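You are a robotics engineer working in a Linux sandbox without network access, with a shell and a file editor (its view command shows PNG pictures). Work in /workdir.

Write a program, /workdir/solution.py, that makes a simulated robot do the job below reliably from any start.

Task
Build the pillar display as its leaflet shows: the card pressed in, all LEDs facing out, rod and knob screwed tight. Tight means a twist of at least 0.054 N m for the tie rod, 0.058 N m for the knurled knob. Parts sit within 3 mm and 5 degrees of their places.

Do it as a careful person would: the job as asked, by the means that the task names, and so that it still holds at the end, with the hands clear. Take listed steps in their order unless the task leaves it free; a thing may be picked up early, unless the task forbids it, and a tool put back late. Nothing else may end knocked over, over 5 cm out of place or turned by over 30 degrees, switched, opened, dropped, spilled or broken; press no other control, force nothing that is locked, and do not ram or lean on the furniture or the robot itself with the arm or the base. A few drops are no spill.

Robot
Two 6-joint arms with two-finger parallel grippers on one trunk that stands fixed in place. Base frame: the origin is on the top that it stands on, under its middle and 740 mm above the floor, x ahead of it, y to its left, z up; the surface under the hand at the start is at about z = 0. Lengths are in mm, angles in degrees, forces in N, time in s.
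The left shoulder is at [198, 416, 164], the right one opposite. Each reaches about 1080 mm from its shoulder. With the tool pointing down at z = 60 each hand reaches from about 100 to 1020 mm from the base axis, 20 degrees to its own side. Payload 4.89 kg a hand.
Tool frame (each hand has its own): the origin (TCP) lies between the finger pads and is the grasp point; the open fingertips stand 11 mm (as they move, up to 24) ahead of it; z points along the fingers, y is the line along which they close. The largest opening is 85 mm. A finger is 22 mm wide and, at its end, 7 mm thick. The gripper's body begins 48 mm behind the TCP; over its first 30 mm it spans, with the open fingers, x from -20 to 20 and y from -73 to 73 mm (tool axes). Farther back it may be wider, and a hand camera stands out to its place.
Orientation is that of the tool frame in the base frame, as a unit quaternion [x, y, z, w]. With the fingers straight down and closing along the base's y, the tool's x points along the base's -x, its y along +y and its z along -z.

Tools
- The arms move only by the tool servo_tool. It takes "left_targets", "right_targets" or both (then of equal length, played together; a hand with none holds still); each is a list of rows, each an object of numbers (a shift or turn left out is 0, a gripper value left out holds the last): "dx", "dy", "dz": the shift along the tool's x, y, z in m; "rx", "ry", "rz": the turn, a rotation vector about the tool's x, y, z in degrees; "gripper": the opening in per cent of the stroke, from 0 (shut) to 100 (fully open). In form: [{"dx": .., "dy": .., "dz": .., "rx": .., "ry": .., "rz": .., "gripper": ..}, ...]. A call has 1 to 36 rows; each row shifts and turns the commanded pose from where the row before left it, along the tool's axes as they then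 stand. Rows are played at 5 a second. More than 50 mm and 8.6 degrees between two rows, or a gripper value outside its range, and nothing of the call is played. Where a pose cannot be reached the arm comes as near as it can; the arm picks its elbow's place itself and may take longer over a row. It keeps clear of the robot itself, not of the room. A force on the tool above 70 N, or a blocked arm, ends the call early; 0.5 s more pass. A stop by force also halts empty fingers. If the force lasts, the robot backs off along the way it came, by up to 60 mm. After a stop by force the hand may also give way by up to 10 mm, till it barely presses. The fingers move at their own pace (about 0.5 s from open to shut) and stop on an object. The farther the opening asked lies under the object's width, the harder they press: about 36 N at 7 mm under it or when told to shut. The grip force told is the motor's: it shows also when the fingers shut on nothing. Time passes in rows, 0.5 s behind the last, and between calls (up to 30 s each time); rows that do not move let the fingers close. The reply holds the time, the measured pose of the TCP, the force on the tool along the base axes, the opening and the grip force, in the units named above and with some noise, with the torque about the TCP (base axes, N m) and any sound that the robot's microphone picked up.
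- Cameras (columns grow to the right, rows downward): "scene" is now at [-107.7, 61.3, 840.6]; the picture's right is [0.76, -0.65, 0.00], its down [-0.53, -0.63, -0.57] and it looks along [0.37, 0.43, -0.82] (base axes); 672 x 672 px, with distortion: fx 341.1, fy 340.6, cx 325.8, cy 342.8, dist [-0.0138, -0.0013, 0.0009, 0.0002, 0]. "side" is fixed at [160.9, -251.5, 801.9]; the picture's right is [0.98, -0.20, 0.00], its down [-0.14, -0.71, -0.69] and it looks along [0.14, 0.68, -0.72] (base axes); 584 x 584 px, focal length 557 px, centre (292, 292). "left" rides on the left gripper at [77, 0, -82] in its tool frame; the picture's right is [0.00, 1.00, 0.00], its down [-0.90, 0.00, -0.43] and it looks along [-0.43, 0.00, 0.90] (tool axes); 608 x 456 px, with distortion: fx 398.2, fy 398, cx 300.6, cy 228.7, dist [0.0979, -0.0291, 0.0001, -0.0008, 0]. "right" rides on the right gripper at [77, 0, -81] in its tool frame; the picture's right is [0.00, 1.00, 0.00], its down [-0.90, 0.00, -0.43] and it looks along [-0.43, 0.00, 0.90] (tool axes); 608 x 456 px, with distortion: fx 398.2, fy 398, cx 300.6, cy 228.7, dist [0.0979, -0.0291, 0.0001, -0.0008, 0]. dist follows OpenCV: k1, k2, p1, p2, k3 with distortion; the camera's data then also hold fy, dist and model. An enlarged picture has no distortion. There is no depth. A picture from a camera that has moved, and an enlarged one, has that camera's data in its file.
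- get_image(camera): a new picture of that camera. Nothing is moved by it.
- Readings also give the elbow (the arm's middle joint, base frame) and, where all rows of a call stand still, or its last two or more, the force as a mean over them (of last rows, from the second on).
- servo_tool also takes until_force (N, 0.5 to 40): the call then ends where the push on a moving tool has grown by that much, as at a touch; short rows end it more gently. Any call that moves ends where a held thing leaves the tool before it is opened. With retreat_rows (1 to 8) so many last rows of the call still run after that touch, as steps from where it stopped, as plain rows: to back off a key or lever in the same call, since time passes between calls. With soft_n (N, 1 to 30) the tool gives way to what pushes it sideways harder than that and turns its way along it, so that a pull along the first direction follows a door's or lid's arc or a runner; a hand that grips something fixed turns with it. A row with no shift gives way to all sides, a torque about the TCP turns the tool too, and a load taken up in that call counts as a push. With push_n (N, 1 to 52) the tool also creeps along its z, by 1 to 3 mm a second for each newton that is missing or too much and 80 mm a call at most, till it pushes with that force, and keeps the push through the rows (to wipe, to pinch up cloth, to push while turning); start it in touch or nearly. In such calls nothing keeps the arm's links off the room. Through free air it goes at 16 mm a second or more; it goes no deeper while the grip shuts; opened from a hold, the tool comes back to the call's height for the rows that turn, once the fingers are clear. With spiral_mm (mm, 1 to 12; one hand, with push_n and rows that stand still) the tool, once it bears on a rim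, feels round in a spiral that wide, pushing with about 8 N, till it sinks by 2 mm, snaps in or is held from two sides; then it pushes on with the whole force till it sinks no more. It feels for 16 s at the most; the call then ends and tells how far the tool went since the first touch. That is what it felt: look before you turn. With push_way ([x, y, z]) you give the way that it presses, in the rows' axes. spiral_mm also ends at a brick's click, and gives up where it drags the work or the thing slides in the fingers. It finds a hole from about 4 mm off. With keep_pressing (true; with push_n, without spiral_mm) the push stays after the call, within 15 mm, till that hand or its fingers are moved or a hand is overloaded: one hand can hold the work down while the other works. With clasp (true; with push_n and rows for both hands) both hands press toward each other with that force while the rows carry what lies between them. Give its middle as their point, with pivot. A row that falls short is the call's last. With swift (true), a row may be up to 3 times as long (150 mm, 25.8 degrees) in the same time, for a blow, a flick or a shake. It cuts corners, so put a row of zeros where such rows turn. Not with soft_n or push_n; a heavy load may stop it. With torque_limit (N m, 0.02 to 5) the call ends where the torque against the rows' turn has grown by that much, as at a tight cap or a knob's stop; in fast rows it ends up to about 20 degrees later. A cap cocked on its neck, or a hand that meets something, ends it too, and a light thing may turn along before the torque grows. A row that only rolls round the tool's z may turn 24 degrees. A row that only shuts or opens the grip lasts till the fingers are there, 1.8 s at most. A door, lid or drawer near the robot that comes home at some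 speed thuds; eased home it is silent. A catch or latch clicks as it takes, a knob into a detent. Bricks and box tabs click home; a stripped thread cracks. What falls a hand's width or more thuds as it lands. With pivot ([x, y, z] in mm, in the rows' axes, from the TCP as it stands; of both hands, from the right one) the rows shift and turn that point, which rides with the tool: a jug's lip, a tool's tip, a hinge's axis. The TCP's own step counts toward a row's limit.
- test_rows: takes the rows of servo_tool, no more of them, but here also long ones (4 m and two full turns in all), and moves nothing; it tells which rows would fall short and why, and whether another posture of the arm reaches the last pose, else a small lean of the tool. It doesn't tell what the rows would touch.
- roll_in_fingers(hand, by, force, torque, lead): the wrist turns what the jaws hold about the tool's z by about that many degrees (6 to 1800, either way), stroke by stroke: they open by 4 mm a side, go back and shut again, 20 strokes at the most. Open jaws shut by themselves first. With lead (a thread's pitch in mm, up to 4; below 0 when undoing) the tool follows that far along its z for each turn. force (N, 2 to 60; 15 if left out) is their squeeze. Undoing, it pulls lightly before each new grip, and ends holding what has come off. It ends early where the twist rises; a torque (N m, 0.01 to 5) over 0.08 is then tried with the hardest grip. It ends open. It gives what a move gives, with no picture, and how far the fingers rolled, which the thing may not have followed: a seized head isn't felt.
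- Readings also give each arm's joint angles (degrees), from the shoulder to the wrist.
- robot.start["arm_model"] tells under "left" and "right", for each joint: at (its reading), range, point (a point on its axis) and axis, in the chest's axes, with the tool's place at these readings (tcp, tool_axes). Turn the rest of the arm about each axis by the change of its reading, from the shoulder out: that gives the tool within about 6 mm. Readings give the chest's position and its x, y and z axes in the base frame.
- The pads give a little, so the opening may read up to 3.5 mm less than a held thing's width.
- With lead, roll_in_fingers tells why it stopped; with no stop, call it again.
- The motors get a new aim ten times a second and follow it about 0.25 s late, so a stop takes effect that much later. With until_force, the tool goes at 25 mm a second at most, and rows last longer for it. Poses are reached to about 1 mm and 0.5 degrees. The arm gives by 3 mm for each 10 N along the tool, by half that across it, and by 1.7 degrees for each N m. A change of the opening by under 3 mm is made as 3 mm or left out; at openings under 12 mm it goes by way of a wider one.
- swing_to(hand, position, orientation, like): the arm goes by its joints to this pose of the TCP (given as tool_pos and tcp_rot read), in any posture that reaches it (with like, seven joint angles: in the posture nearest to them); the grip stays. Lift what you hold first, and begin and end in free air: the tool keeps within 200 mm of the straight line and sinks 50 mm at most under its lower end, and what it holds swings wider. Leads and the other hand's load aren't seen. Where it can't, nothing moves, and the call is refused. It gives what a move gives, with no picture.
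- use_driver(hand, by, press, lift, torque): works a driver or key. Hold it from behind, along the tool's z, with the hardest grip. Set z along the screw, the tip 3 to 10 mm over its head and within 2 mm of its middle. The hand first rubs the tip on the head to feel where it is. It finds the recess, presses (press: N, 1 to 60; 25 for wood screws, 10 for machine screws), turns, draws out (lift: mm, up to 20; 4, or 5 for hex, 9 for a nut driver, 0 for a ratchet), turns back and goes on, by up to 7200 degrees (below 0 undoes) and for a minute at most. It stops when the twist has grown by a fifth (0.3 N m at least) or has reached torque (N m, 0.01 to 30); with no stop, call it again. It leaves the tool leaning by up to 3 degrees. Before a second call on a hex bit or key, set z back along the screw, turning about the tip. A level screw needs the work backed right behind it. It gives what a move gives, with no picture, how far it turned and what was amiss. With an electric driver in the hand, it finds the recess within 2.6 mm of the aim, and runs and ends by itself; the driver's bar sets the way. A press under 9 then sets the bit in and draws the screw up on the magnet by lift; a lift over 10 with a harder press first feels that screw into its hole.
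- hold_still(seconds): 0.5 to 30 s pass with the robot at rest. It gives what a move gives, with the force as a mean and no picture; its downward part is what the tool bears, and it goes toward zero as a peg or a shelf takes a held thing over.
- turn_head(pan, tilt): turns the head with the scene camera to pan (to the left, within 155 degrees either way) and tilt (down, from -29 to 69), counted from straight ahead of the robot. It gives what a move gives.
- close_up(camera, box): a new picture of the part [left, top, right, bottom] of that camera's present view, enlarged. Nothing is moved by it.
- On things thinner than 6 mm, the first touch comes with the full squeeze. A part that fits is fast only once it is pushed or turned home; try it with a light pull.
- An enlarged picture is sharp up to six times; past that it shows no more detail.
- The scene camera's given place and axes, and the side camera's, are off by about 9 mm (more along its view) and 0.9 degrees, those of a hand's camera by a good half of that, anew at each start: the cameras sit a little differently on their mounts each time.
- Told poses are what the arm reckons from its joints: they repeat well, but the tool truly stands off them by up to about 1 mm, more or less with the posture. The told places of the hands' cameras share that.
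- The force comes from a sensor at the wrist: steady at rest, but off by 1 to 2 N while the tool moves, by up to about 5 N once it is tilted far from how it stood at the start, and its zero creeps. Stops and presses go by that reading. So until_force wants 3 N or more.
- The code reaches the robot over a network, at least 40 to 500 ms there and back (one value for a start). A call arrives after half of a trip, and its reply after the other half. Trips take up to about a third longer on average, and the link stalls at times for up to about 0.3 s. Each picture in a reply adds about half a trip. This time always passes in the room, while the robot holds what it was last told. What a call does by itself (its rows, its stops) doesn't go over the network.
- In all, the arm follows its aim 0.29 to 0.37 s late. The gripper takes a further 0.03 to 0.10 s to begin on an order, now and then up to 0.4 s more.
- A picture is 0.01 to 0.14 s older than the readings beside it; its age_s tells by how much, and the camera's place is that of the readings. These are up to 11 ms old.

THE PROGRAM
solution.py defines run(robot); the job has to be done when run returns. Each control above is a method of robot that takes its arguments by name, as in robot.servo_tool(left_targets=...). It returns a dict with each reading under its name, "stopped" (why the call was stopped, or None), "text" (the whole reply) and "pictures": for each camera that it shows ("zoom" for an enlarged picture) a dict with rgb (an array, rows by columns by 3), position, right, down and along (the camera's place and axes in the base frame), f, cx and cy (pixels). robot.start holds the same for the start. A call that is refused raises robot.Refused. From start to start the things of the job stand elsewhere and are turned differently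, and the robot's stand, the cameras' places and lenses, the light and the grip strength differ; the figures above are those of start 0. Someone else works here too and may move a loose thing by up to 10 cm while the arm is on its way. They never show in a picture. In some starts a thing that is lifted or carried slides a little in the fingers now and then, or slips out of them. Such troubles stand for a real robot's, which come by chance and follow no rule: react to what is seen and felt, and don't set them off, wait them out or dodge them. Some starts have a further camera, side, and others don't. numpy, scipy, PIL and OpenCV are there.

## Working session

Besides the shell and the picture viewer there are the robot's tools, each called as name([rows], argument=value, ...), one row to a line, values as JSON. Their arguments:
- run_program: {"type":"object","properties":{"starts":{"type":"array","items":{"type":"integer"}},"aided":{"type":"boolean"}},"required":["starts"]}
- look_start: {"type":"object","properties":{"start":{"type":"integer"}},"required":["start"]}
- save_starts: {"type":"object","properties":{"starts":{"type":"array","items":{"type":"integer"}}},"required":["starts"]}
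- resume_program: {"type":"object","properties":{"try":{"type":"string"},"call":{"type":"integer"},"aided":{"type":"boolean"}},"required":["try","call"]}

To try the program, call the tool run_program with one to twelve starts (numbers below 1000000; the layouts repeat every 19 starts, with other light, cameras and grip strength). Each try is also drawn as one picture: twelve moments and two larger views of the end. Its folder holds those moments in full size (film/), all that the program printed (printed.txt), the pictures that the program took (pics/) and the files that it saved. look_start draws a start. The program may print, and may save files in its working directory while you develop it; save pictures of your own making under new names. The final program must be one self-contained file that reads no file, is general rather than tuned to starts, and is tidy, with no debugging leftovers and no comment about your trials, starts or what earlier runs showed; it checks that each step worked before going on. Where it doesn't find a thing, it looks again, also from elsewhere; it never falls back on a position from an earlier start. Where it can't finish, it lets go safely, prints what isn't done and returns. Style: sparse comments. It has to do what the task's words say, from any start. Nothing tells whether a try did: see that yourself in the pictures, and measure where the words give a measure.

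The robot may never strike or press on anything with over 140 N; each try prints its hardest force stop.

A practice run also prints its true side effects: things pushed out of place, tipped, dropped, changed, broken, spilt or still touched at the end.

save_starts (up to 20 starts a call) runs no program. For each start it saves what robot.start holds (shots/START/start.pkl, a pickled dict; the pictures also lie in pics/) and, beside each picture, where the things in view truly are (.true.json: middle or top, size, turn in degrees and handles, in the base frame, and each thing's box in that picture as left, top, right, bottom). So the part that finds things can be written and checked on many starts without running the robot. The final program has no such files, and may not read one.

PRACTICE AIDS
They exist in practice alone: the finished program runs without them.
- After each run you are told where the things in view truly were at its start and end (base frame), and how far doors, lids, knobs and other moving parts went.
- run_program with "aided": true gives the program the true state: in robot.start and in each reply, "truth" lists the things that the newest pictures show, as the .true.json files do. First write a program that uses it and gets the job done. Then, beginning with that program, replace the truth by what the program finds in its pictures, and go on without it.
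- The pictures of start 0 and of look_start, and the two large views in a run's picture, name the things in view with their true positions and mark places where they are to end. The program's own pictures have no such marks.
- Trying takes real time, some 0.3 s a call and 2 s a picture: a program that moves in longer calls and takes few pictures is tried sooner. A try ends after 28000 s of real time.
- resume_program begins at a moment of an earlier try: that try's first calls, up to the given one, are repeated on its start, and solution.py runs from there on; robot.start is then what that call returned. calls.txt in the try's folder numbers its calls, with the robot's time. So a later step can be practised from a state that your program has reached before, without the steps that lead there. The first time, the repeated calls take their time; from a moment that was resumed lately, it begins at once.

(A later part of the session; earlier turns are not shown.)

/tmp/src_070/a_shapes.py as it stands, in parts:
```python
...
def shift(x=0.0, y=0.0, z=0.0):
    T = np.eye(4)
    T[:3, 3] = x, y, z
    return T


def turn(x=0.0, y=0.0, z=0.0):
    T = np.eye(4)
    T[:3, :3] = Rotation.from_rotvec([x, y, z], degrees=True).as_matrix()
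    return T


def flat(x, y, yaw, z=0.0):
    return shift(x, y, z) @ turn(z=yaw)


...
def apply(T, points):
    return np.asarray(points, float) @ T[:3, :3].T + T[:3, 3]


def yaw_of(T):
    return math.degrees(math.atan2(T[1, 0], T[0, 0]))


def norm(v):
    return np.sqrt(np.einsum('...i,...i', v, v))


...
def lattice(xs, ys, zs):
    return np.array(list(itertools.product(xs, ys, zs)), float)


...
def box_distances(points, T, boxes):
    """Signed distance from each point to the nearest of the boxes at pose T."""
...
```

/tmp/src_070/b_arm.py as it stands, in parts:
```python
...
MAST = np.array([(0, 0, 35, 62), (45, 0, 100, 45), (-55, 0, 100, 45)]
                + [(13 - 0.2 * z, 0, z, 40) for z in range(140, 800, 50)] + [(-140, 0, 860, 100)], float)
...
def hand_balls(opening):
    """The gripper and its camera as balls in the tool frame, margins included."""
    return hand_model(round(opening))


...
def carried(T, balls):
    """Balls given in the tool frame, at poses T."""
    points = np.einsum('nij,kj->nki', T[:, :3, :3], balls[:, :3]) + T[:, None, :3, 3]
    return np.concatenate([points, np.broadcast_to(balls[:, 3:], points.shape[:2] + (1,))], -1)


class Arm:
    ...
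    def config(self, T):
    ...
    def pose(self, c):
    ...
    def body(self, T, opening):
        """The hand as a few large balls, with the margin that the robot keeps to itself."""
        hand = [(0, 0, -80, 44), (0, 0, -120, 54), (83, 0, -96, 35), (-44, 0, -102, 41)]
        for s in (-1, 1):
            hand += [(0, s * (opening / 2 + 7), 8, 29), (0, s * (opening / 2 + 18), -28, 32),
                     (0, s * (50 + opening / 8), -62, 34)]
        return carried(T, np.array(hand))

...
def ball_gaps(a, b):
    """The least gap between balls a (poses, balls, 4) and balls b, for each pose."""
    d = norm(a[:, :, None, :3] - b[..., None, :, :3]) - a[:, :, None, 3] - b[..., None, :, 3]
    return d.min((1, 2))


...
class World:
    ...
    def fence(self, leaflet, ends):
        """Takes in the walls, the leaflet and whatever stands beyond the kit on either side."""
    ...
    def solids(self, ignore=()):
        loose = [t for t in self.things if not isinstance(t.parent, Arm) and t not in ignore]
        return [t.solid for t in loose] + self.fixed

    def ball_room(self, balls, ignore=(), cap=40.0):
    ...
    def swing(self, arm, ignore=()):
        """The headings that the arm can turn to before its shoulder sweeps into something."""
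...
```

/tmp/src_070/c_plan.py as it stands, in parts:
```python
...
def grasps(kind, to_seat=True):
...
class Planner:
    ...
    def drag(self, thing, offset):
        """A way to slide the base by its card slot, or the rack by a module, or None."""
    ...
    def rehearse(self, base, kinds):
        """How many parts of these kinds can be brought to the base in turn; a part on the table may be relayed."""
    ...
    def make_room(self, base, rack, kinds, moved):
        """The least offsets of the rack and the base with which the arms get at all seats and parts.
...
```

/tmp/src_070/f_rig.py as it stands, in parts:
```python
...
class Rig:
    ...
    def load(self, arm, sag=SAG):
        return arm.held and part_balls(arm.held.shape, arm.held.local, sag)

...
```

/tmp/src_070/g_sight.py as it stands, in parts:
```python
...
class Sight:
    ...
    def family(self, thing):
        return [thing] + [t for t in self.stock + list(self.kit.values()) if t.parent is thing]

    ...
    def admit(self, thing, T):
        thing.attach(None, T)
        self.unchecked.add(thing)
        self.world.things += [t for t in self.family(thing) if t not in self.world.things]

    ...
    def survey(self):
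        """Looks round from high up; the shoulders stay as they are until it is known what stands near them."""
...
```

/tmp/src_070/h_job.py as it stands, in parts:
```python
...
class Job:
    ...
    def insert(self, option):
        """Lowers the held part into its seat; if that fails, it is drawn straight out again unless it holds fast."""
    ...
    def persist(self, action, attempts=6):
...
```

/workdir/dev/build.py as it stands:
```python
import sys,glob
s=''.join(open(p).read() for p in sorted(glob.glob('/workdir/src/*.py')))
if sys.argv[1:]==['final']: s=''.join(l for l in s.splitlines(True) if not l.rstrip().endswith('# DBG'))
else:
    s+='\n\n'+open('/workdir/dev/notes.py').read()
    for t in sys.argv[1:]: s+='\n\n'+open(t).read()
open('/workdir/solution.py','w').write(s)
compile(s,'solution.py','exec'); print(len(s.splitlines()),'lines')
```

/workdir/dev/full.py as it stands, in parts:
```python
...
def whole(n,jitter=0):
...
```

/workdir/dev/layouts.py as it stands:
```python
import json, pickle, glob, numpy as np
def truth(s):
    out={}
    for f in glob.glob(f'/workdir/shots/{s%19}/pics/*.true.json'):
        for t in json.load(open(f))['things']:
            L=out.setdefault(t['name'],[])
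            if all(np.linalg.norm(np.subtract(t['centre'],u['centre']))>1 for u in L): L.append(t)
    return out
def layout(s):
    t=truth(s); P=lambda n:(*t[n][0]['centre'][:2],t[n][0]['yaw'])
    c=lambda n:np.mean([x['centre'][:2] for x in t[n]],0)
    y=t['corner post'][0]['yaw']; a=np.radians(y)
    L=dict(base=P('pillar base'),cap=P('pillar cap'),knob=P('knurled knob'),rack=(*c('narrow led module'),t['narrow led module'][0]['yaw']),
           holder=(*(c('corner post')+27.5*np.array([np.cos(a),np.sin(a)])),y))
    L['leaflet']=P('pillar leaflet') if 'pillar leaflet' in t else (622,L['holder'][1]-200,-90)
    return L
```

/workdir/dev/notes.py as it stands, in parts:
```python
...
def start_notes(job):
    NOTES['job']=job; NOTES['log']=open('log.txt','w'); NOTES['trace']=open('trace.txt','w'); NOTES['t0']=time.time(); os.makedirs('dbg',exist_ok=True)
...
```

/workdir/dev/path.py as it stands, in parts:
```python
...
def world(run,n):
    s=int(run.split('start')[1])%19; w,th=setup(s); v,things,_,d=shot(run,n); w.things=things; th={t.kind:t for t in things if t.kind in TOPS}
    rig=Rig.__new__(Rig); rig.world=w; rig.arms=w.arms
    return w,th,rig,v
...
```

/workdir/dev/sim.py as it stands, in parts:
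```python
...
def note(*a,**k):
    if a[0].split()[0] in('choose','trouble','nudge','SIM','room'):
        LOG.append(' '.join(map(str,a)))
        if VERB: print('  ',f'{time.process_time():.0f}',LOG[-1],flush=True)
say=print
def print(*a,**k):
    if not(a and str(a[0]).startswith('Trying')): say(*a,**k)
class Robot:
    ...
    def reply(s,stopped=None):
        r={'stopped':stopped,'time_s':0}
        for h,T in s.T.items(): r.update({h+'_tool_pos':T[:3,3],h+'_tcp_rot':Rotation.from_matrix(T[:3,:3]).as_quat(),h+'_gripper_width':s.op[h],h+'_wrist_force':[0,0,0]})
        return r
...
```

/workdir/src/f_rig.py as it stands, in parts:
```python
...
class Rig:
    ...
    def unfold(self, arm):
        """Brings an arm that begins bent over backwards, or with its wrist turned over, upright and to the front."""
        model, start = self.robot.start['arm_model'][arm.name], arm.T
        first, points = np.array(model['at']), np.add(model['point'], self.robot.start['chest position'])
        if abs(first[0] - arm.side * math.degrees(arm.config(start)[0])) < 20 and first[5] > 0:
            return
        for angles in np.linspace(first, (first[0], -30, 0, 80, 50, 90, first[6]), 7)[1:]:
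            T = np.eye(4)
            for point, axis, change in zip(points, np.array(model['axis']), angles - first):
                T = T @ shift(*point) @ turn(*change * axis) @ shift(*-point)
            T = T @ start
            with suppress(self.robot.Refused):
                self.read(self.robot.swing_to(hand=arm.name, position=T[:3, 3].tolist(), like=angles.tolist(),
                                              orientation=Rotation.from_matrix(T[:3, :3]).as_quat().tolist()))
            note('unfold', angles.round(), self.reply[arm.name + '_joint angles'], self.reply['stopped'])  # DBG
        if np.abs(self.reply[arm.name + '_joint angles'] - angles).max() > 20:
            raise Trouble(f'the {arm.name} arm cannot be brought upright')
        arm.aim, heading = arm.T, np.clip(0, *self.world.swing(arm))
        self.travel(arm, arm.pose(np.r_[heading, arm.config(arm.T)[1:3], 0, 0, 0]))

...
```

View /workdir/runs/072_start186/film.png

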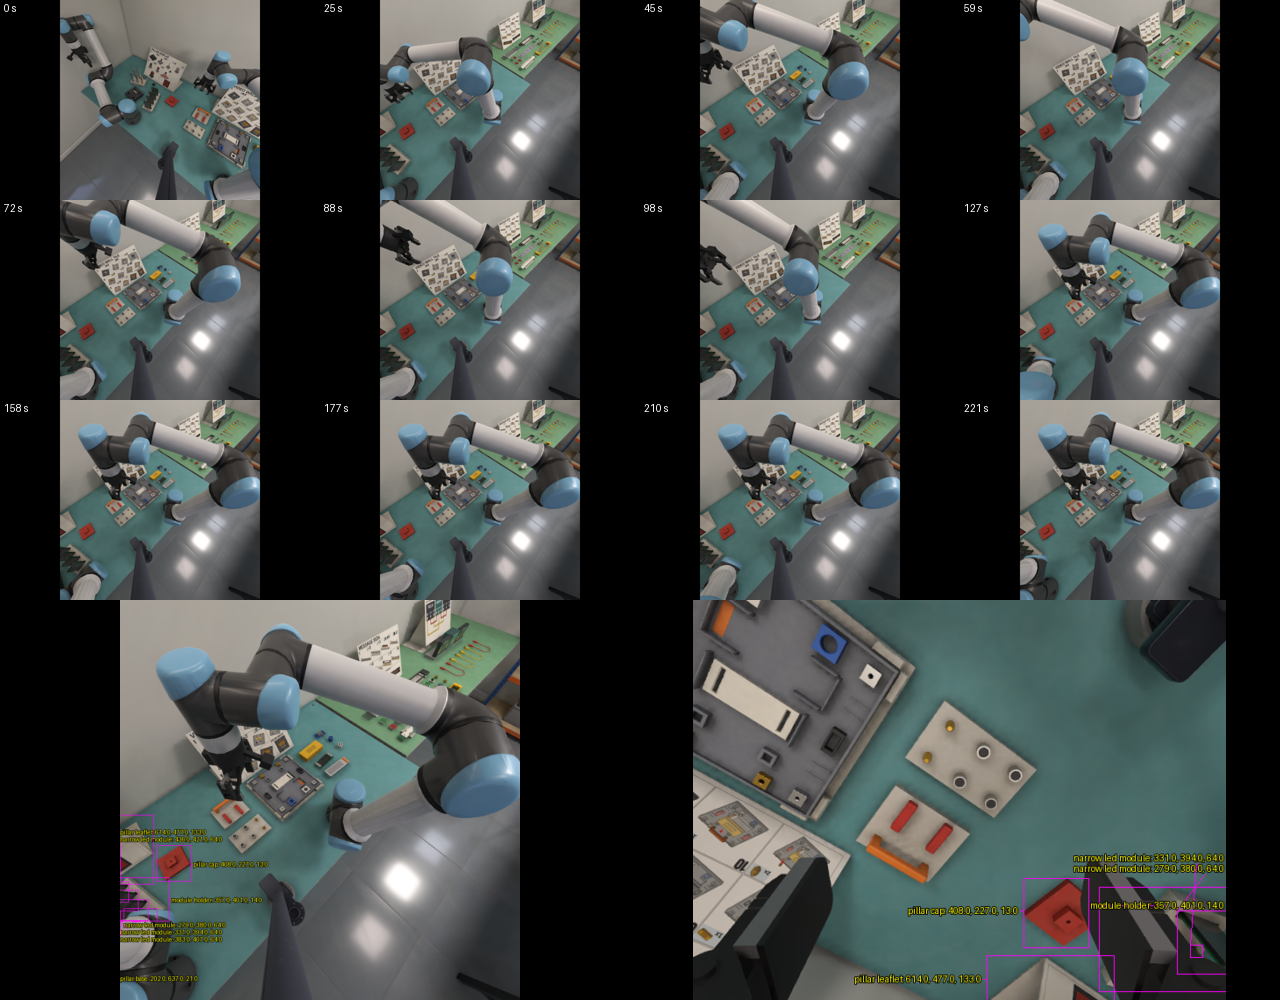

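```bash
cd /workdir && ls dev; cat dev/full.py; tail -22 runs/072_start186/calls.txt | cut -c1-100; sed -n 45,85p src/c_plan.py
```

```text
across.py
base0.py
base1.py
build.py
card_only.py
chk.py
dead.py
det2.py
det3.py
det_data.py
det_test.py
draw.py
drops.py
ed.py
fall.py
foot.py
full.py
hand2.py
hand3.py
hand4.py
hand5.py
hand6.py
hand7.py
hand_test.py
he4.npy
hunt_show.py
hunt_test.py
inject.py
knob.py
layouts.py
lib.py
m1.py
m2.py
m3.py
m4.py
meas.py
mont.py
moved.py
notes.py
odd_cache.py
odd_data.py
odd_eval.py
odd_feat.py
path.py
plan_test.py
postures.py
probe.py
probe_lean.py
replay.py
resc.py
resc2.py
resc3.py
resume.py
seat_test.py
self.py
show.py
sim.py
sim0_result.txt
slips.py
src_040
src_043
src_045
state.py
stray_data.py
stray_test.py
t.py
tail_prep.py
tail_survey.py
tumble.py
tumble_eval.py
tumble_loop.py
tumble_why.py
tumbles1.pkl
tumbles1_before.txt
unused.py
why.py
"""Whole jobs in the kinematic stand-in, for each layout."""
import sys; sys.path.insert(0,'/workdir/dev')
import sim; from sim import *
def whole(n,jitter=0):
    LOG.clear(); t0=time.process_time(); L=layout(n); robot=Robot(n); job=Job(robot); rig,w,sight,p=job.rig,job.world,job.sight,job.planner
    rng=np.random.default_rng(n+100*jitter)
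    for name,t in sight.kit.items(): sight.admit(t,flat(*np.array(L[name])+rng.normal(0,1.5,3)*(jitter>0)))
    sight.sought={}; sight.unchecked=set(); lx,ly,lyaw=L['leaflet']; sight.ends=(lx+120,max(L['holder'][1]+320,700),-1200)
    leaf=flat(lx,ly,lyaw+90)@shift(-97); w.fence(leaf,sight.ends); sight.fence=lambda:0
    def bare_mat(views,region,cell=5):
        plan=Plan.__new__(Plan); xs,ys=(np.arange(a,b,cell) for a,b in region); plan.points=np.stack(np.broadcast_arrays(xs[None],ys[:,None],0.0),-1); P=plan.points
        mat=(P[...,0]>-40)&(P[...,0]<sight.ends[0])&(P[...,1]<sight.ends[1])&(box_distances(P,leaf,[np.array([(0,-215,-5),(200,215,5)])])>0)
        for a in w.arms: mat&=norm(P-a.foot)>85
        return plan,mat*1.0,None
    sim.bare_mat=bare_mat
    rig.picture=lambda arm,*a,**k:rig.view(arm,arm.T)
    sight.fit=lambda v,t,*a:Fit(v,t.T); sight.find_eye=lambda *a:True; sight.pinpoint=lambda *a:0; sight.in_hand=lambda *a:0; sight.follow=lambda *a:0
    sight.seated=lambda *a:True; job.tighten=lambda o:True; close_on=job.close_on
    def close2(o,h): robot.width=o.grasp.width; close_on(o,h); robot.width=0
    job.close_on=close2; job.feel_in=lambda o:rig.move(o.arm,o.target@inv(o.part.local)); job.holds=lambda o:False; job.card_home=True; sight.survey=lambda:0
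    try: job.build(); out='ok'
    except Trouble as t: out=f'FAIL {t} {job.todo}'
    C=[l.split() for l in LOG if l.startswith('choose')]
    say(f'L{n}',out,f'{time.process_time()-t0:.0f}s rows {robot.rows}',[l for l in LOG if l.startswith(('room','trouble')) and l!='room [0. 0.] [0. 0.]'],' '.join(f'{c[1][0]}{c[2][0].upper()}{float(c[3]):.0f}'+('' if c[4]=='base' else '*') for c in C),flush=True)
if __name__=='__main__':
    for n in range(int(sys.argv[1]),19,int(sys.argv[2])): whole(n,int(sys.argv[3]) if len(sys.argv)>3 else 0)
65 169.8 s servo_tool
66 175.1 s servo_tool
67 176.5 s servo_tool
68 178.6 s servo_tool
69 180.7 s servo_tool
70 183.7 s servo_tool
71 183.9 s close_up
72 185.6 s servo_tool
73 189.1 s servo_tool
74 189.3 s close_up
75 191.1 s servo_tool
76 195.1 s servo_tool
77 195.3 s close_up
78 199.2 s servo_tool
79 199.3 s close_up
80 202.9 s servo_tool
81 203.1 s close_up
82 209.7 s servo_tool
83 209.8 s close_up
84 214.4 s servo_tool
85 214.6 s close_up
86 221.2 s servo_tool

    The fingers come slantwise over its top end and may have to stop short of what it lies on.
    """
    width, half, heights = {
        'card': ((7, 20, (48, 40, 58)), (40, 3.5, (44, 36, 24))), 'rod': ((12, 6, (108, 90, 70, 45)),) * 2,
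        'post': ((15, 7.5, (121, 100, 80, 60, 35)),) * 2, 'module': ((13, 33, (104, 85)), (66, 6.5, (100, 80, 60, 40))),
        'cap': ((34, 17, (30,)),) * 2, 'knob': ((28, 14, (19, 9, -2)),) * 2}[kind][across]
    found, tilts = [], (25, 35, 45, 55, 65, 78, 90, 115, 135, 155)
    for yaw, tilt, (rank, height) in itertools.product((0, 180), tilts, enumerate(heights)):
        cos, sin = np.abs(turn(z=tilt)[:2, 0])
        short = (fingertip(width) - PAD) * sin + 11 * cos - half + 0.6
        over = SHAPES[kind].height - height if tilt < 90 else height
        if over * cos > 55 and over * sin < 45:
            continue
        for aside, s in itertools.product({max(short, 0, half - 14), max(0, half - 14), max(short, half - 3)}, (1, -1)):
            found.append(Grasp(yaw + 90 * across, s * tilt, height, width, s * aside, 3 * rank + aside / 2))
    return found


def table_seats(spots, rests):
    return [flat(*spot, a) @ rest for spot in spots for a in range(0, 360, 45) for rest in rests]


def stroke_of(part, parent):
    """How far a part is lowered into its place on a parent, or on the table."""
    return 0 if parent is None else STROKE[part.kind] if parent.kind == 'base' else 24


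class Option:
    """An arm and a grasp that take a part to a seat on a parent, or to a place on the table."""

    def __init__(self, cost, part, arm, grasp, parent, seat):
        self.cost, self.part, self.arm, self.grasp, self.parent, self.seat = cost, part, arm, grasp, parent, seat
        self.stroke = stroke_of(part, parent)
        self.rim = self.stroke - 1  # the least height at which the part has stood beside its seat

    @property
    def target(self):
        return self.seat if self.parent is None else self.parent.T @ self.seat
```

```bash
cd /workdir && cat dev/moved.py; cat dev/sim.py | head -80; cat dev/why.py | head -40
```

```text
import sys,glob,pickle,numpy as np
for d in sorted(glob.glob(f'/workdir/runs/{sys.argv[1]}*')):
    last={}
    for f in sorted(glob.glob(d+'/dbg/*.pkl')):
        t=pickle.load(open(f,'rb')).get('truth')
        if isinstance(t,dict): t=t['things']
        for x in t or []:
            n=x['name']
            if n in ('pillar leaflet','pillar base','post holder','module holder','carrying handle','side lock','pillar cap','knurled knob'):
                p=np.r_[x['centre'][:2],x['yaw']]
                if n in last and (np.abs(p-last[n][0])>(1.6 if n=='pillar leaflet' else 3.5))[:3-(n=='knurled knob')].any() and (x['centre'][2]<20 and last[n][2]<20 or n not in ('pillar cap','knurled knob')): print(d[-11:],n,last[n][1],f.split('/')[-1][:-4],p-last[n][0])
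                last[n]=(p,f.split('/')[-1][:-4],x['centre'][2])
"""Kinematic stand-in: exact arms, oracle sight.  usage: sim.py first last [kind] [v]"""
import sys,glob,pickle,time,traceback,os; sys.path.insert(0,'/workdir/dev')
from layouts import layout
exec(compile(''.join(open(p).read() for p in sorted(glob.glob('/workdir/src/*.py'))),'src','exec'))
np.set_printoptions(precision=0,suppress=True,linewidth=170); cv2.setNumThreads(1)
Spy=lambda r:r; trace=errs=truth=lambda *a,**k:None
LOG=[]; VERB='v' in sys.argv; D=np.array([57.3,1,1,57.3,57.3,57.3])
def note(*a,**k):
    if a[0].split()[0] in('choose','trouble','nudge','SIM','room'):
        LOG.append(' '.join(map(str,a)))
        if VERB: print('  ',f'{time.process_time():.0f}',LOG[-1],flush=True)
say=print
def print(*a,**k):
    if not(a and str(a[0]).startswith('Trying')): say(*a,**k)
class Robot:
    class Refused(Exception): pass
    def __init__(s,n):
        s.start=pickle.load(open(f'/workdir/shots/{n}/start.pkl','rb')); s.T={}; s.op={}; s.width=0; s.rows=0
        for h in('left','right'):
            s.T[h]=shift(*s.start[h+'_tool_pos']); s.T[h][:3,:3]=Rotation.from_quat(s.start[h+'_tcp_rot']).as_matrix(); s.op[h]=85
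    def reply(s,stopped=None):
        r={'stopped':stopped,'time_s':0}
        for h,T in s.T.items(): r.update({h+'_tool_pos':T[:3,3],h+'_tcp_rot':Rotation.from_matrix(T[:3,:3]).as_quat(),h+'_gripper_width':s.op[h],h+'_wrist_force':[0,0,0]})
        return r
    def servo_tool(s,left_targets=None,right_targets=None,**o):
        h='left' if left_targets else 'right'
        for r in left_targets or right_targets:
            s.rows+=1; s.T[h]=s.T[h]@twist(np.array([r.get(k,0) for k in('dx','dy','dz','rx','ry','rz')])*(1e3,1e3,1e3,1,1,1))
            if 'gripper' in r: s.op[h]=r['gripper']*0.852 or s.width
        return s.reply()
class Fit:
    def __init__(s,v,T): s.view,s.T,s.fits=v,T,np.ones(5)
    def support(s): return 1.0
    weaker_support=support
ROOM={0:((0,0),(30,5)),6:((15,-1),(0,0)),8:((59,12),(0,0)),10:((15,-1),(0,0)),11:((45,-6),(0,0)),12:((15,-1),(0,0)),15:((73,18),(23,19))}
def scenario(seed,kind=None):
    global bare_mat,candidates
    rng=np.random.default_rng(seed); n=int(rng.integers(19)); L=layout(n); robot=Robot(n); job=Job(robot); rig,w,sight,p=job.rig,job.world,job.sight,job.planner
    k=int(rng.choice([i for i,o in enumerate(ORDER) if kind in(None,o)],p=None)); kind=ORDER[k]
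    for name,t in sight.kit.items(): sight.admit(t,flat(*L[name]))
    sight.sought={}; sight.unchecked=set(); lx,ly,lyaw=L['leaflet']; sight.ends=(lx+120,max(L['holder'][1]+320,700),-1200)
    leaf=flat(lx,ly,lyaw+90)@shift(-97); w.fence(leaf,sight.ends); sight.fence=lambda:0
    r,b=ROOM.get(n,((0,0),(0,0))); job.rack.local=shift(*r)@job.rack.local; base=job.base; base.local=shift(*b)@base.local
    main=min(w.arms,key=lambda a:norm(a.foot-base.T[:3,3])); main.calibrated=True
    for _ in range(k):
        kk=job.todo.pop(0); o=p.next_move(kk,base) if kk=='module' else None
        t=o.part if o else [t for t in w.things if t.kind==kk and t.parent is not base][0]; t.attach(base,o.target if o else base.T@p.open_seats(t,base)[1][0])
    def bare_mat(views,region,cell=5):
        plan=Plan.__new__(Plan); xs,ys=(np.arange(a,b,cell) for a,b in region); plan.points=np.stack(np.broadcast_arrays(xs[None],ys[:,None],0.0),-1); P=plan.points
        mat=(P[...,0]>-40)&(P[...,0]<sight.ends[0])&(P[...,1]<sight.ends[1])&(box_distances(P,leaf,[np.array([(0,-215,-5),(200,215,5)])])>0)
        for a in w.arms: mat&=norm(P-a.foot)>85
        return plan,mat*1.0,None
    S=dict(true=None,dropped=False)
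    sight.hunt=lambda *a:type("H",(),dict(candidates=lambda s,x:[(0.7,S["true"])]))()
    rig.picture=lambda arm,*a,**k:rig.view(arm,arm.T)
    sight.fit=lambda v,t,*a:Fit(v,t.T); sight.find_eye=lambda *a:True; sight.pinpoint=lambda *a:0; sight.in_hand=lambda *a:0; sight.follow=lambda *a:0
    sight.seated=lambda *a:True; job.tighten=lambda o:True
    close_on,nudge,lose,insert,move,feel=job.close_on,job.nudge,job.lose,job.insert,rig.move,rig.feel
    def close2(o,h): robot.width=o.grasp.width; close_on(o,h); robot.width=0
    def lose2(part,**k):
        if part.kind==kind and S['dropped'] is True: 
            S['true']=part.T
            if part.kind not in('cap','knob') and abs(part.T[2,2])<0.8:
                T=laid_flat(part,part.T); P=apply(T,lattice(*np.linspace(*part.shape.bounds,7).T))
                if min(box_distances(P,A,b).min() for A,b in w.solids([part]))>-1: S['true']=T
        S["dropped"]=True; lose(part,**k)
    def feel2(arm,goal,force=6.0,step=4.0,slack=0.0):
        return feel(arm,goal,force,step,slack)
    def feel_in(o):
        if rng.random()<0.12: move(o.arm,raised(o.target@inv(o.part.local),o.stroke)); note('SIM jam'); raise (Slid if rng.random()<0.6 else Trouble)('jam')
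        move(o.arm,o.target@inv(o.part.local))
    def fall(part):
        for _ in range(2000):
            xy=part.T[:2,3]+rng.normal(0,55,2); u=S.setdefault('u',rng.random()); rests=lying(part); T=flat(*xy,rng.uniform(0,360))@rests[rng.integers(len(rests))]; how='flat'
            if kind=='cap' or kind=='knob' and u>0.3: T=flat(*xy,rng.uniform(0,360))@(end_for_end(part) if u>0.88 else np.eye(4)); how='up'
            elif u<0.3 and kind!='knob':
                T=flat(*xy,rng.uniform(0,360))@turn(x=rng.uniform(12,45))@turn(z=rng.choice([0,90,180,270]))@rests[rng.integers(len(rests))]; how='lean'
                T=raised(T,-apply(T,lattice(*part.shape.bounds.T))[:,2].min())
            P=apply(T,lattice(*np.linspace(*part.shape.bounds,7).T)); d=np.min([box_distances(P,A,b) for A,b in w.solids([part])],0)
            if d.min()>0 and min(norm(xy-a.foot[:2]) for a in w.arms)>130 and xy[0]>0 and (how!='lean' or d.min()<2 and P[d.argmin(),2]>P[:,2].mean()): break
def why(w,arm,T,opening,ignore):
    T=np.array(T).reshape(-1,4,4)
    room,links=arm.links(T); whole=np.concatenate([links,arm.body(T,opening)],1); columns=np.concatenate([a.column for a in w.arms])
    d=dict(lim=room,self=ball_gaps(whole[:,22:],links[:,:10])+2,col=ball_gaps(whole[:,13:],columns),mast=ball_gaps(whole[:,3:],MAST),links=w.ball_room(links,ignore),hand=w.ball_room(arm.carried(T,hand_balls(opening)),ignore,20.),head=np.degrees(arm.config(T)[:,0]))
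    for k,v in d.items(): print('   ',k,np.round(v).astype(int))
```

```bash
cd /workdir && for r in $(ls runs | awk -F_ '$1>=46'); do grep -h "looked at again\|stands otherwise\|could not be set up" runs/$r/printed.txt 2>/dev/null | grep -v "the cap stands" | sed "s/^/$r /"; done | cut -c1-110; ls runs | awk -F_ '$1>=46' | wc -l; cat dev/layouts.py
```

```text
049_start78 Trying again: the rod stands otherwise than it was thought to.
050_start106 Trying again: the rod stands otherwise than it was thought to.
050_start108 Trying again: the rack stands otherwise than it was thought to.
050_start108 Trying again: the knob has to be looked at again.
050_start109 Trying again: the rack stands otherwise than it was thought to.
050_start109 Trying again: the knob stands otherwise than it was thought to.
051_start112 Trying again: the knob stands otherwise than it was thought to.
051_start115 Trying again: the holder stands otherwise than it was thought to.
051_start115 Trying again: the knob stands otherwise than it was thought to.
051_start115 Trying again: the knob has to be looked at again.
052_start118 Trying again: the rack stands otherwise than it was thought to.
052_start119 Trying again: the knob has to be looked at again.
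052_start121 Trying again: the knob stands otherwise than it was thought to.
053_start123 Trying again: the rack stands otherwise than it was thought to.
054_start131 Trying again: the rack stands otherwise than it was thought to.
054_start131 Trying again: the rod stands otherwise than it was thought to.
054_start132 Trying again: the knob stands otherwise than it was thought to.
054_start133 Trying again: the knob stands otherwise than it was thought to.
055_start135 Trying again: the knob stands otherwise than it was thought to.
055_start136 Trying again: the rack stands otherwise than it was thought to.
055_start136 Trying again: the module stands otherwise than it was thought to.
055_start136 Trying again: the module stands otherwise than it was thought to.
055_start136 Trying again: the module stands otherwise than it was thought to.
055_start136 Trying again: the module stands otherwise than it was thought to.
055_start137 Trying again: the rack stands otherwise than it was thought to.
055_start138 Trying again: the cap has to be looked at again.
056_start131 Trying again: the rack stands otherwise than it was thought to.
056_start131 Trying again: the knob stands otherwise than it was thought to.
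057_start142 Trying again: the knob stands otherwise than it was thought to.
057_start143 Trying again: the knob stands otherwise than it was thought to.
057_start144 Trying again: the rack stands otherwise than it was thought to.
057_start144 Trying again: the cap has to be looked at again.
058_start147 Trying again: the cap has to be looked at again.
058_start149 Trying again: the rack stands otherwise than it was thought to.
058_start150 Trying again: the knob has to be looked at again.
059_start1009 Trying again: the base has to be looked at again.
059_start1011 Trying again: the rack has to be looked at again.
060_start154 Trying again: the rack stands otherwise than it was thought to.
060_start154 Trying again: the knob stands otherwise than it was thought to.
060_start156 Trying again: the rack stands otherwise than it was thought to.
061_start158 Trying again: the knob has to be looked at again.
061_start161 Trying again: the rack stands otherwise than it was thought to.
062_start163 Trying again: the rack stands otherwise than it was thought to.
062_start168 Trying again: the knob has to be looked at again.
063_start173 Trying again: the knob stands otherwise than it was thought to.
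064_start178 Trying again: the cap has to be looked at again.
064_start179 Trying again: the cap has to be looked at again.
064_start179 Trying again: the knob stands otherwise than it was thought to.
065_start181 Trying again: the rod stands otherwise than it was thought to.
065_start181 Trying again: the cap has to be looked at again.
065_start182 Trying again: the knob has to be looked at again.
065_start184 Trying again: the rack stands otherwise than it was thought to.
072_start186 Trying again: the base has to be looked at again.
101
import json, pickle, glob, numpy as np
def truth(s):
    out={}
    for f in glob.glob(f'/workdir/shots/{s%19}/pics/*.true.json'):
        for t in json.load(open(f))['things']:
            L=out.setdefault(t['name'],[])
            if all(np.linalg.norm(np.subtract(t['centre'],u['centre']))>1 for u in L): L.append(t)
    return out
def layout(s):
    t=truth(s); P=lambda n:(*t[n][0]['centre'][:2],t[n][0]['yaw'])
    c=lambda n:np.mean([x['centre'][:2] for x in t[n]],0)
    y=t['corner post'][0]['yaw']; a=np.radians(y)
    L=dict(base=P('pillar base'),cap=P('pillar cap'),knob=P('knurled knob'),rack=(*c('narrow led module'),t['narrow led module'][0]['yaw']),
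           holder=(*(c('corner post')+27.5*np.array([np.cos(a),np.sin(a)])),y))
    L['leaflet']=P('pillar leaflet') if 'pillar leaflet' in t else (622,L['holder'][1]-200,-90)
    return L
```

```bash
cd /workdir && cat > dev/room.py <<'E'
"""make_room after the base was moved by someone else."""
import sys; sys.path.insert(0,'/workdir/dev')
import sim; from sim import *
def setup(n):
    L=layout(n); robot=Robot(n); job=Job(robot); rig,w,sight,p=job.rig,job.world,job.sight,job.planner
    for name,t in sight.kit.items(): sight.admit(t,flat(*L[name]))
    sight.sought={}; sight.unchecked=set(); lx,ly,lyaw=L['leaflet']; sight.ends=(lx+120,max(L['holder'][1]+320,700),-1200)
    job.leaf=flat(lx,ly,lyaw+90)@shift(-97); w.fence(job.leaf,sight.ends)
    min(w.arms,key=lambda a:norm(a.foot-job.base.T[:3,3])).calibrated=True
    return job
def why(w,arm,T,opening,ignore):
    T=np.array(T).reshape(-1,4,4)
    room,links=arm.links(T); whole=np.concatenate([links,arm.body(T,opening)],1); columns=np.concatenate([a.column for a in w.arms])
    d=dict(lim=room,s1=ball_gaps(whole[:,22:],links[:,:3])+2,s2=ball_gaps(whole[:,22:],links[:,3:10])+6,col=ball_gaps(whole[:,13:],columns),mast=ball_gaps(whole[:,3:],MAST),links=w.ball_room(links,ignore),hand=w.ball_room(carried(T,hand_balls(opening)),ignore,20.),head=np.degrees(arm.config(T)[:,0]))
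    for k,v in d.items(): say('   ',k,np.round(v).astype(int))
if __name__=='__main__':
    job=setup(15); w,p=job.world,job.planner; arm=w.arms[0]
    job.rack.local=shift(72,19)@job.rack.local; job.base.local=shift(-44,65)@job.base.local
    arm.T=arm.pose(np.array([0.8,400,600,0,0,0]))
    say(np.degrees(w.swing(arm)))
    say(p.make_room(job.base,job.rack,job.todo,np.zeros(2)))
    along=job.rack.T[:2,1]*np.sign(job.rack.T[0,1])
    say([(d,bool(p.drag(job.rack,d*along))) for d in range(15,106,15)])
    why(w,arm,[job.base.T@g.G for g in grasps('base')],27,[job.base])
    kept=job.rack.local
    for d in (15,30,45,60):
        job.rack.local=shift(*d*along)@kept; say(d,np.degrees(w.swing(arm)),bool(p.drag(job.base,np.array([30,0]))),p.rehearse(job.base,job.todo))
E
export OMP_NUM_THREADS=1 OPENBLAS_NUM_THREADS=1; python3 dev/room.py
```

```text
[-180.   75.]
(array([15.,  4.]), array([16., 25.]))
[(15, True), (30, False), (45, False), (60, False), (75, False), (90, False), (105, False)]
    lim [ -28  -37  -30 -103  -32 -122   28   94  -37  153 -103  195]
    s1 [ 45 -20 104 -80 136 -83  39  71 -20 107 -80 136]
    s2 [ 45 -16 102 -85 149 -95  45 102 -16 128 -85 150]
    col [ 50 -15 113 -84 154 -80  50 113 -15 152 -84 154]
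    mast [177 111 248  72 327 -56 177 248 111 327  72 343]
    links [ -6  -6  -5  -6  -5 -83  -6  -5  -6  -5  -6  -5]
    hand [20 20 20 20 20 20 20 20 20 20 20 20]
    head [84 85 83 87 83 92 84 83 85 83 87 82]
15 [-180.  180.] True 0
30 [-180.  180.] True 0
45 [-180.  180.] True 0
60 [-180.  180.] True 0
```

```bash
cd /workdir && cat dev/resume.py; cat > dev/room2.py <<'E'
import sys; sys.path.insert(0,'/workdir/dev')
from room import *
bad=0
for seed in range(int(sys.argv[1]),int(sys.argv[2]),int(sys.argv[3])) if sys.argv[1]!='-' else map(int,sys.argv[2:]):
    rng=np.random.default_rng(seed); n=[0,6,8,10,11,12,15,18][seed//2%8]
    job=setup(n); w,p=job.world,job.planner; base,rack=job.base,job.rack
    r=np.array(ROOM.get(n,((0,0),(0,0)))[0],float); rack.local=shift(*r)@rack.local
    rim=lattice((-50,0,50),(-50,0,50),(9,))*base.shape.bounds[1,0]/50*(1,1,0)+(0,0,9)
    while True:
        o=rng.uniform(50,100)*turn(z=rng.uniform(0,360))[:2,0]; T=shift(*o)@base.local
        P=apply(T,rim)
        if w.ball_room(np.c_[P,np.ones(len(P))][None],[base])[0]>5 and min(norm(P[:,:2]-a.foot[:2]).min() for a in w.arms)>110: break
    base.local=T; t0=time.process_time(); moved=np.zeros(2); steps=[]
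    arm=w.arms[0]; arm.T=arm.pose(np.array([0.4,400,600,0,0,0]))
    for _ in range(3):
        a,b=p.make_room(base,rack,job.todo,moved)
        if not(a.any() or b.any()): break
        steps.append((a.round(),b.round())); rack.local=shift(*a)@rack.local; base.local=shift(*b)@base.local; moved=moved+b
    c=p.rehearse(base,job.todo); w.margin-=3; c2=p.rehearse(base,job.todo)
    say(seed,f'L{n}',T[:2,3].round(),f'r={norm(T[:2,3]-arm.foot[:2]):.0f}',c,c2,f'{time.process_time()-t0:.0f}s',*[f'{a}{b}' for a,b in steps],'BAD'*(c2<12),flush=True)
E
export OMP_NUM_THREADS=1 OPENBLAS_NUM_THREADS=1; (timeout 400 python3 dev/room2.py 0 64 2 > /tmp/r0.txt 2>&1 & timeout 400 python3 dev/room2.py 1 64 2 > /tmp/r1.txt 2>&1; wait); sort -n /tmp/r0.txt /tmp/r1.txt
```

```text
_run=run
def run(robot):
    robot.start.setdefault('pictures',{})
    robot.start['pictures']['scene']=robot.get_image(camera='scene')['pictures']['scene']
    _run(robot)
0 L0 [321. 463.] r=264 12 12 6s 
1 L0 [345. 471.] r=290 12 12 6s 
2 L6 [423. 509.] r=374 12 12 5s 
3 L6 [297. 481.] r=245 12 12 6s 
4 L8 [137. 643.] r=236 12 12 9s [0. 0.][ 5. 14.] 
5 L8 [266. 566.] r=253 12 12 8s [0. 0.][10. 28.] 
6 L10 [257. 534.] r=228 12 12 11s [0. 0.][15. -1.] 
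7 L10 [365. 421.] r=305 12 12 6s 
8 L11 [365. 522.] r=322 12 12 5s 
9 L11 [398. 518.] r=352 12 12 5s 
10 L12 [441. 435.] r=381 12 12 5s 
11 L12 [348. 484.] r=295 12 12 6s 
12 L15 [254. 639.] r=293 12 12 7s [15.  4.][0. 0.] 
13 L15 [239. 662.] r=302 12 12 7s [15.  4.][0. 0.] 
14 L18 [331. 538.] r=296 12 12 8s [15. -1.][0. 0.] 
15 L18 [342. 539.] r=306 12 12 8s [15. -1.][0. 0.] 
16 L0 [237. 503.] r=196 1 1 5s BAD
17 L0 [216. 515.] r=183 1 1 2s BAD
18 L6 [403. 491.] r=350 12 12 5s 
19 L6 [406. 482.] r=352 12 12 5s 
20 L8 [172. 665.] r=270 12 12 6s 
21 L8 [164. 595.] r=204 0 0 3s BAD
22 L10 [321. 535.] r=285 12 12 6s 
23 L10 [312. 529.] r=274 12 12 6s 
24 L11 [375. 538.] r=337 12 12 5s 
25 L11 [357. 527.] r=316 12 12 5s 
26 L12 [392. 432.] r=332 12 12 5s 
27 L12 [319. 511.] r=274 12 12 8s [0. 0.][ 1. 15.] 
28 L15 [221. 618.] r=255 12 12 8s [15.  4.][19. 23.] 
29 L15 [194. 570.] r=201 0 0 3s BAD
30 L18 [334. 495.] r=284 12 12 6s 
31 L18 [308. 482.] r=255 12 12 9s [15. -1.][0. 0.] 
32 L0 [274. 510.] r=233 12 12 6s 
33 L0 [219. 519.] r=187 1 1 5s BAD
34 L6 [421. 442.] r=362 12 12 5s 
35 L6 [282. 476.] r=229 12 12 9s [0. 0.][14. -5.] 
36 L8 [187. 685.] r=294 12 12 5s 
37 L8 [189. 578.] r=204 0 0 3s BAD
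38 L10 [300. 544.] r=270 12 12 7s 
39 L10 [280. 523.] r=243 12 12 8s 
40 L11 [248. 506.] r=206 0 1 2s BAD
41 L11 [378. 515.] r=332 12 12 5s 
42 L12 [322. 517.] r=279 12 12 6s 
43 L12 [431. 441.] r=372 12 12 5s 
44 L15 [243. 628.] r=277 12 12 6s [15.  4.][0. 0.] 
45 L15 [150. 591.] r=193 0 0 3s BAD
46 L18 [296. 469.] r=241 12 12 9s [15. -1.][0. 0.] 
47 L18 [428. 421.] r=368 12 12 5s 
48 L0 [235. 506.] r=195 1 1 4s BAD
49 L0 [351. 465.] r=295 12 12 5s 
50 L6 [423. 446.] r=364 12 12 5s 
51 L6 [276. 463.] r=220 12 12 14s [0. 0.][ 7. 29.] 
52 L8 [162. 614.] r=219 12 12 10s [0. 0.][-6. 44.] 
53 L8 [224. 600.] r=244 12 12 8s [0. 0.][20. 22.] 
54 L10 [239. 463.] r=184 12 12 20s [0. 0.][29. 33.] 
55 L10 [363. 403.] r=303 12 12 6s 
56 L11 [385. 536.] r=345 12 12 5s 
57 L11 [240. 534.] r=213 12 12 9s [0. 0.][ 37. -24.] 
58 L12 [318. 530.] r=281 12 12 5s 
59 L12 [441. 414.] r=381 12 12 5s 
60 L15 [217. 635.] r=266 12 12 7s [15.  4.][18. 24.] 
61 L15 [186. 586.] r=208 0 0 3s BAD
62 L18 [443. 414.] r=383 12 12 5s 
63 L18 [330. 466.] r=274 12 12 5s 
```

```bash
cd /workdir && cat > dev/tail_resume_prep.py <<'E'
def run(robot):
    robot.start.setdefault('pictures',{})
    robot.start['pictures']['scene']=robot.get_image(camera='scene')['pictures']['scene']
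    print([k for k in robot.start], robot.start['left_joint angles'])
    job=Job(robot); start_notes(job)
    try:
        job.sight.survey(); job.persist(job.sight.gather); job.persist(job.prepare); print('prepared', job.planner.rehearse(job.base,job.todo))
    except Exception as t:
        note('STOP', __import__('traceback').format_exc()); print('Stopped',t)
    import pickle
    pickle.dump(dict(fixed=job.world.fixed,things={k:t.T for k,t in job.sight.kit.items()},arms=[a.T for a in job.world.arms]),open('world.pkl','wb'))
E
python3 dev/build.py dev/tail_resume_prep.py; ls runs/072_start186/pics | tail -12
```

```text
2953 lines
096_zoom.json
096_zoom.png
099_zoom.json
099_zoom.png
102_zoom.json
102_zoom.png
104_zoom.json
104_zoom.png
107_zoom.json
107_zoom.png
109_zoom.json
109_zoom.png
```

resume_program(try="runs/072_start186", call=84)

```text
start 186: the program ran to its end; ended at 243 s after 17 calls; force stops 0; side effects: none; picture: runs/073_start186/film.png
truly, at the start (base frame, mm): pillar base middle [246.0, 572.0, 21.0], turned -99.0 degrees; corner post middle [366.0, 701.0, 75.0], turned -72.0 degrees; corner post middle [383.0, 648.0, 75.0], turned -72.0 degrees; corner post middle [427.0, 721.0, 75.0], turned -72.0 degrees; corner post middle [444.0, 668.0, 75.0], turned -72.0 degrees; narrow led module middle [206.0, 362.0, 64.0], turned -76.0 degrees; narrow led module middle [259.0, 376.0, 64.0], turned -76.0 degrees; narrow led module middle [311.0, 389.0, 64.0], turned -76.0 degrees; narrow led module middle [364.0, 402.0, 64.0], turned -76.0 degrees; pillar cap middle [408.0, 227.0, 13.0], turned -96.0 degrees; player card middle [461.0, 616.0, 34.0], turned -72.0 degrees; tie rod middle [397.0, 597.0, 83.0],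 turned -72.0 degrees; knurled knob middle [471.0, 500.0, 9.0], turned -40.0 degrees; carrying handle middle [471.0, -70.0, 26.0], turned -90.0 degrees; side lock middle [409.0, -38.0, 16.0], turned -90.0 degrees; lock holder middle [435.0, -70.0, 7.0], turned -90.0 degrees
truly, at the end (base frame, mm): pillar base middle [202.0, 637.0, 21.0], turned -99.0 degrees; corner post middle [366.0, 701.0, 75.0], turned -72.0 degrees; corner post middle [383.0, 648.0, 75.0], turned -72.0 degrees; corner post middle [427.0, 721.0, 75.0], turned -72.0 degrees; corner post middle [444.0, 668.0, 75.0], turned -72.0 degrees; narrow led module middle [279.0, 380.0, 64.0], turned -76.0 degrees; narrow led module middle [331.0, 394.0, 64.0], turned -76.0 degrees; narrow led module middle [383.0, 407.0, 64.0], turned -76.0 degrees; narrow led module middle [436.0, 421.0, 64.0], turned -76.0 degrees; pillar cap middle [408.0, 227.0, 13.0], turned -96.0 degrees; player card middle [461.0, 616.0, 34.0], turned -72.0 degrees; tie rod middle [397.0, 597.0, 83.0], turned -72.0 degrees; knurled knob middle [471.0, 500.0, 9.0], turned -40.0 degrees; locating pin middle [258.0, -126.0, 20.0], turned -90.0 degrees; magnet foot middle [258.0, -70.0, 18.0], turned -90.0 degrees; locating pin middle [312.0, -126.0, 20.0], turned -90.0 degrees
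['stopped', 'text', 'time_s', 'left_tool_pos', 'left_tcp_rot', 'left_wrist_force', 'left_mean force', 'left_wrist_torque', 'left_gripper_width', 'left_grasp_force', 'left_joint angles', 'left_elbow', 'right_tool_pos', 'right_tcp_rot', 'right_wrist_force', 'right_mean force', 'right_wrist_torque', 'right_gripper_width', 'right_grasp_force', 'right_joint angles', 'right_elbow', "left joints allow a turn about the tool's z of", 'chest position', 'chest axes', 'head pan, tilt', 'pictures', 'arm_model'] [-50.3, -4.8, 0.0, 109.4, 97.2, 92.8, -20.2]
Stopped the left arm cannot be brought upright
```

```bash
cd /workdir && python3 - <<'E'
import sys; sys.path.insert(0,'dev'); from ed import *
sub('f', '''        model, start = self.robot.start['arm_model'][arm.name], arm.T
        first, points = np.array(model['at']), np.add(model['point'], self.robot.start['chest position'])
        if abs(first[0] - arm.side * math.degrees(arm.config(start)[0])) < 20 and first[5] > 0:
            return
''','''        first, start = np.array(self.reply[arm.name + '_joint angles']), arm.T
        if abs(first[0] - arm.side * math.degrees(arm.config(start)[0])) < 20 and first[5] > 0:
            return
        model = self.robot.start['arm_model'][arm.name]
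        points = np.add(model['point'], self.robot.start['chest position'])
''')
E
python3 dev/build.py dev/tail_resume_prep.py
```

```text
2954 lines
```

resume_program(try="runs/072_start186", call=84)

```text
start 186: the program ran to its end; ended at 339 s after 53 calls; force stops 0; side effects: none; picture: runs/074_start186/film.png
truly, at the start (base frame, mm): pillar base middle [246.0, 572.0, 21.0], turned -99.0 degrees; corner post middle [366.0, 701.0, 75.0], turned -72.0 degrees; corner post middle [383.0, 648.0, 75.0], turned -72.0 degrees; corner post middle [427.0, 721.0, 75.0], turned -72.0 degrees; corner post middle [444.0, 668.0, 75.0], turned -72.0 degrees; narrow led module middle [206.0, 362.0, 64.0], turned -76.0 degrees; narrow led module middle [259.0, 376.0, 64.0], turned -76.0 degrees; narrow led module middle [311.0, 389.0, 64.0], turned -76.0 degrees; narrow led module middle [364.0, 402.0, 64.0], turned -76.0 degrees; pillar cap middle [408.0, 227.0, 13.0], turned -96.0 degrees; player card middle [461.0, 616.0, 34.0], turned -72.0 degrees; tie rod middle [397.0, 597.0, 83.0], turned -72.0 degrees; knurled knob middle [471.0, 500.0, 9.0], turned -40.0 degrees; carrying handle middle [471.0, -70.0, 26.0], turned -90.0 degrees; side lock middle [409.0, -38.0, 16.0], turned -90.0 degrees; lock holder middle [435.0, -70.0, 7.0], turned -90.0 degrees
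truly, at the end (base frame, mm): pillar base middle [202.0, 637.0, 21.0], turned -99.0 degrees; corner post middle [366.0, 701.0, 75.0], turned -72.0 degrees; corner post middle [383.0, 648.0, 75.0], turned -72.0 degrees; corner post middle [427.0, 721.0, 75.0], turned -72.0 degrees; corner post middle [444.0, 668.0, 75.0], turned -72.0 degrees; narrow led module middle [279.0, 380.0, 64.0], turned -76.0 degrees; narrow led module middle [331.0, 394.0, 64.0], turned -76.0 degrees; narrow led module middle [383.0, 407.0, 64.0], turned -76.0 degrees; narrow led module middle [436.0, 421.0, 64.0], turned -76.0 degrees; pillar cap middle [408.0, 227.0, 13.0], turned -96.0 degrees; player card middle [461.0, 616.0, 34.0], turned -72.0 degrees; tie rod middle [397.0, 597.0, 83.0], turned -72.0 degrees; knurled knob middle [471.0, 500.0, 9.0], turned -40.0 degrees; post holder middle [413.0, 658.0, 14.0], turned -72.0 degrees; pillar leaflet middle [614.0, 477.0, 133.0], turned -93.0 degrees; module holder middle [357.0, 401.0, 14.0], turned -76.0 degrees
['stopped', 'text', 'time_s', 'left_tool_pos', 'left_tcp_rot', 'left_wrist_force', 'left_mean force', 'left_wrist_torque', 'left_gripper_width', 'left_grasp_force', 'left_joint angles', 'left_elbow', 'right_tool_pos', 'right_tcp_rot', 'right_wrist_force', 'right_mean force', 'right_wrist_torque', 'right_gripper_width', 'right_grasp_force', 'right_joint angles', 'right_elbow', "left joints allow a turn about the tool's z of", 'chest position', 'chest axes', 'head pan, tilt', 'pictures', 'arm_model'] [-50.3, -4.8, 0.0, 109.4, 97.2, 92.8, -20.2]
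prepared 0
```

```bash
cd /workdir && grep -v " spot \| cal \| orient " runs/074_start186/log.txt | cut -c1-200; cat > dev/room3.py <<'E'
import sys; sys.path.insert(0,'/workdir/dev')
from room import *
W=pickle.load(open('/workdir/runs/074_start186/world.pkl','rb'))
job=setup(15); w,p=job.world,job.planner; arm=w.arms[0]
for k,t in job.sight.kit.items(): t.local=W['things'][k]; say(k,t.T[:3,3],yaw_of(t.T))
w.fixed=W['fixed']
for a,T in zip(w.arms,W['arms']): a.T=T
say(np.degrees(w.swing(arm)))
t0=time.process_time(); say(p.make_room(job.base,job.rack,job.todo,np.zeros(2)),time.process_time()-t0)
along=job.rack.T[:2,1]*np.sign(job.rack.T[0,1])
say([(d,bool(p.drag(job.rack,d*along))) for d in (5,10,15,20,30)])
e=job.rack.shape.edges[:4]; rim=np.array([x[0]+f*(x[1]-x[0]) for x in e for f in np.arange(0,1,.1)]); rim[:,2]=9
for d in (0,5,10,15,20,30):
    P=apply(shift(*d*along)@job.rack.T,rim)
    say(d,[round(box_distances(P,T,b).min()) for T,b in w.solids(job.sight.family(job.rack))])
say([t.kind for t in w.things if t not in job.sight.family(job.rack)])
E
python3 dev/room3.py
```

```text
292 survey 20 [ 740. 1080. -910.] base 1.31 holder 0.75 rack 1.24 cap 1.30 knob 1.17
296 locate holder [416. 655.] 1.21 #1
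296 leaflet [622. 481. -94.]
322 eye left 5 [ 6.1   2.88 -0.27  0.32 -0.24 -0.03 -3.64 -2.06  0.31 -0.06] 0.21
322 eye left 5 [ 6.08  2.86 -0.28  0.31 -0.23 -0.01 -0.   -0.    0.31 -0.02] 0.21
322 eye left 5 [ 6.08  2.87 -0.29  0.32 -0.23 -0.02  0.    0.    0.32  0.01] 0.21
334 look rack 0.72 n=60 s=0.72 [8.86 2.49 0.31 0.   0.   0.31] #7
339 look holder 0.89 n=79 s=0.95 [-3.89 -2.34  0.42  0.    0.   -0.07] #8
339 leaflet [617. 480. -94.]
339 room [0. 0.] [0. 0.]
base [203. 637.   0.] -98.74490246888132
holder [414. 657.   0.] -71.50638613785534
rack [357. 399.   0.] -75.1953745653873
cap [402. 244.   0.] 84.43584669133662
knob [472. 497.   0.] 0.0
[-180.   75.]
(array([0., 0.]), array([0., 0.])) 0.329659214
[(5, True), (10, True), (15, False), (20, False), (30, False)]
0 [134, 102, 123, 123, 175, 184, 230, 237, 48, 15, 39, 382, 515, 161, 280, 445, 258, 626, 1254]
5 [134, 102, 121, 123, 175, 182, 230, 236, 49, 11, 35, 382, 513, 156, 282, 444, 253, 624, 1255]
10 [134, 102, 119, 123, 175, 182, 230, 235, 48, 7, 31, 382, 511, 151, 283, 442, 249, 623, 1257]
15 [134, 102, 118, 123, 175, 181, 230, 235, 48, 5, 27, 382, 508, 146, 284, 441, 244, 622, 1258]
20 [134, 102, 116, 123, 175, 180, 230, 234, 48, 4, 23, 382, 506, 142, 285, 440, 239, 621, 1259]
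30 [134, 101, 114, 123, 175, 179, 230, 234, 48, 1, 15, 382, 502, 132, 288, 437, 229, 618, 1262]
['base', 'holder', 'card', 'rod', 'post', 'post', 'post', 'post', 'cap', 'knob']
```

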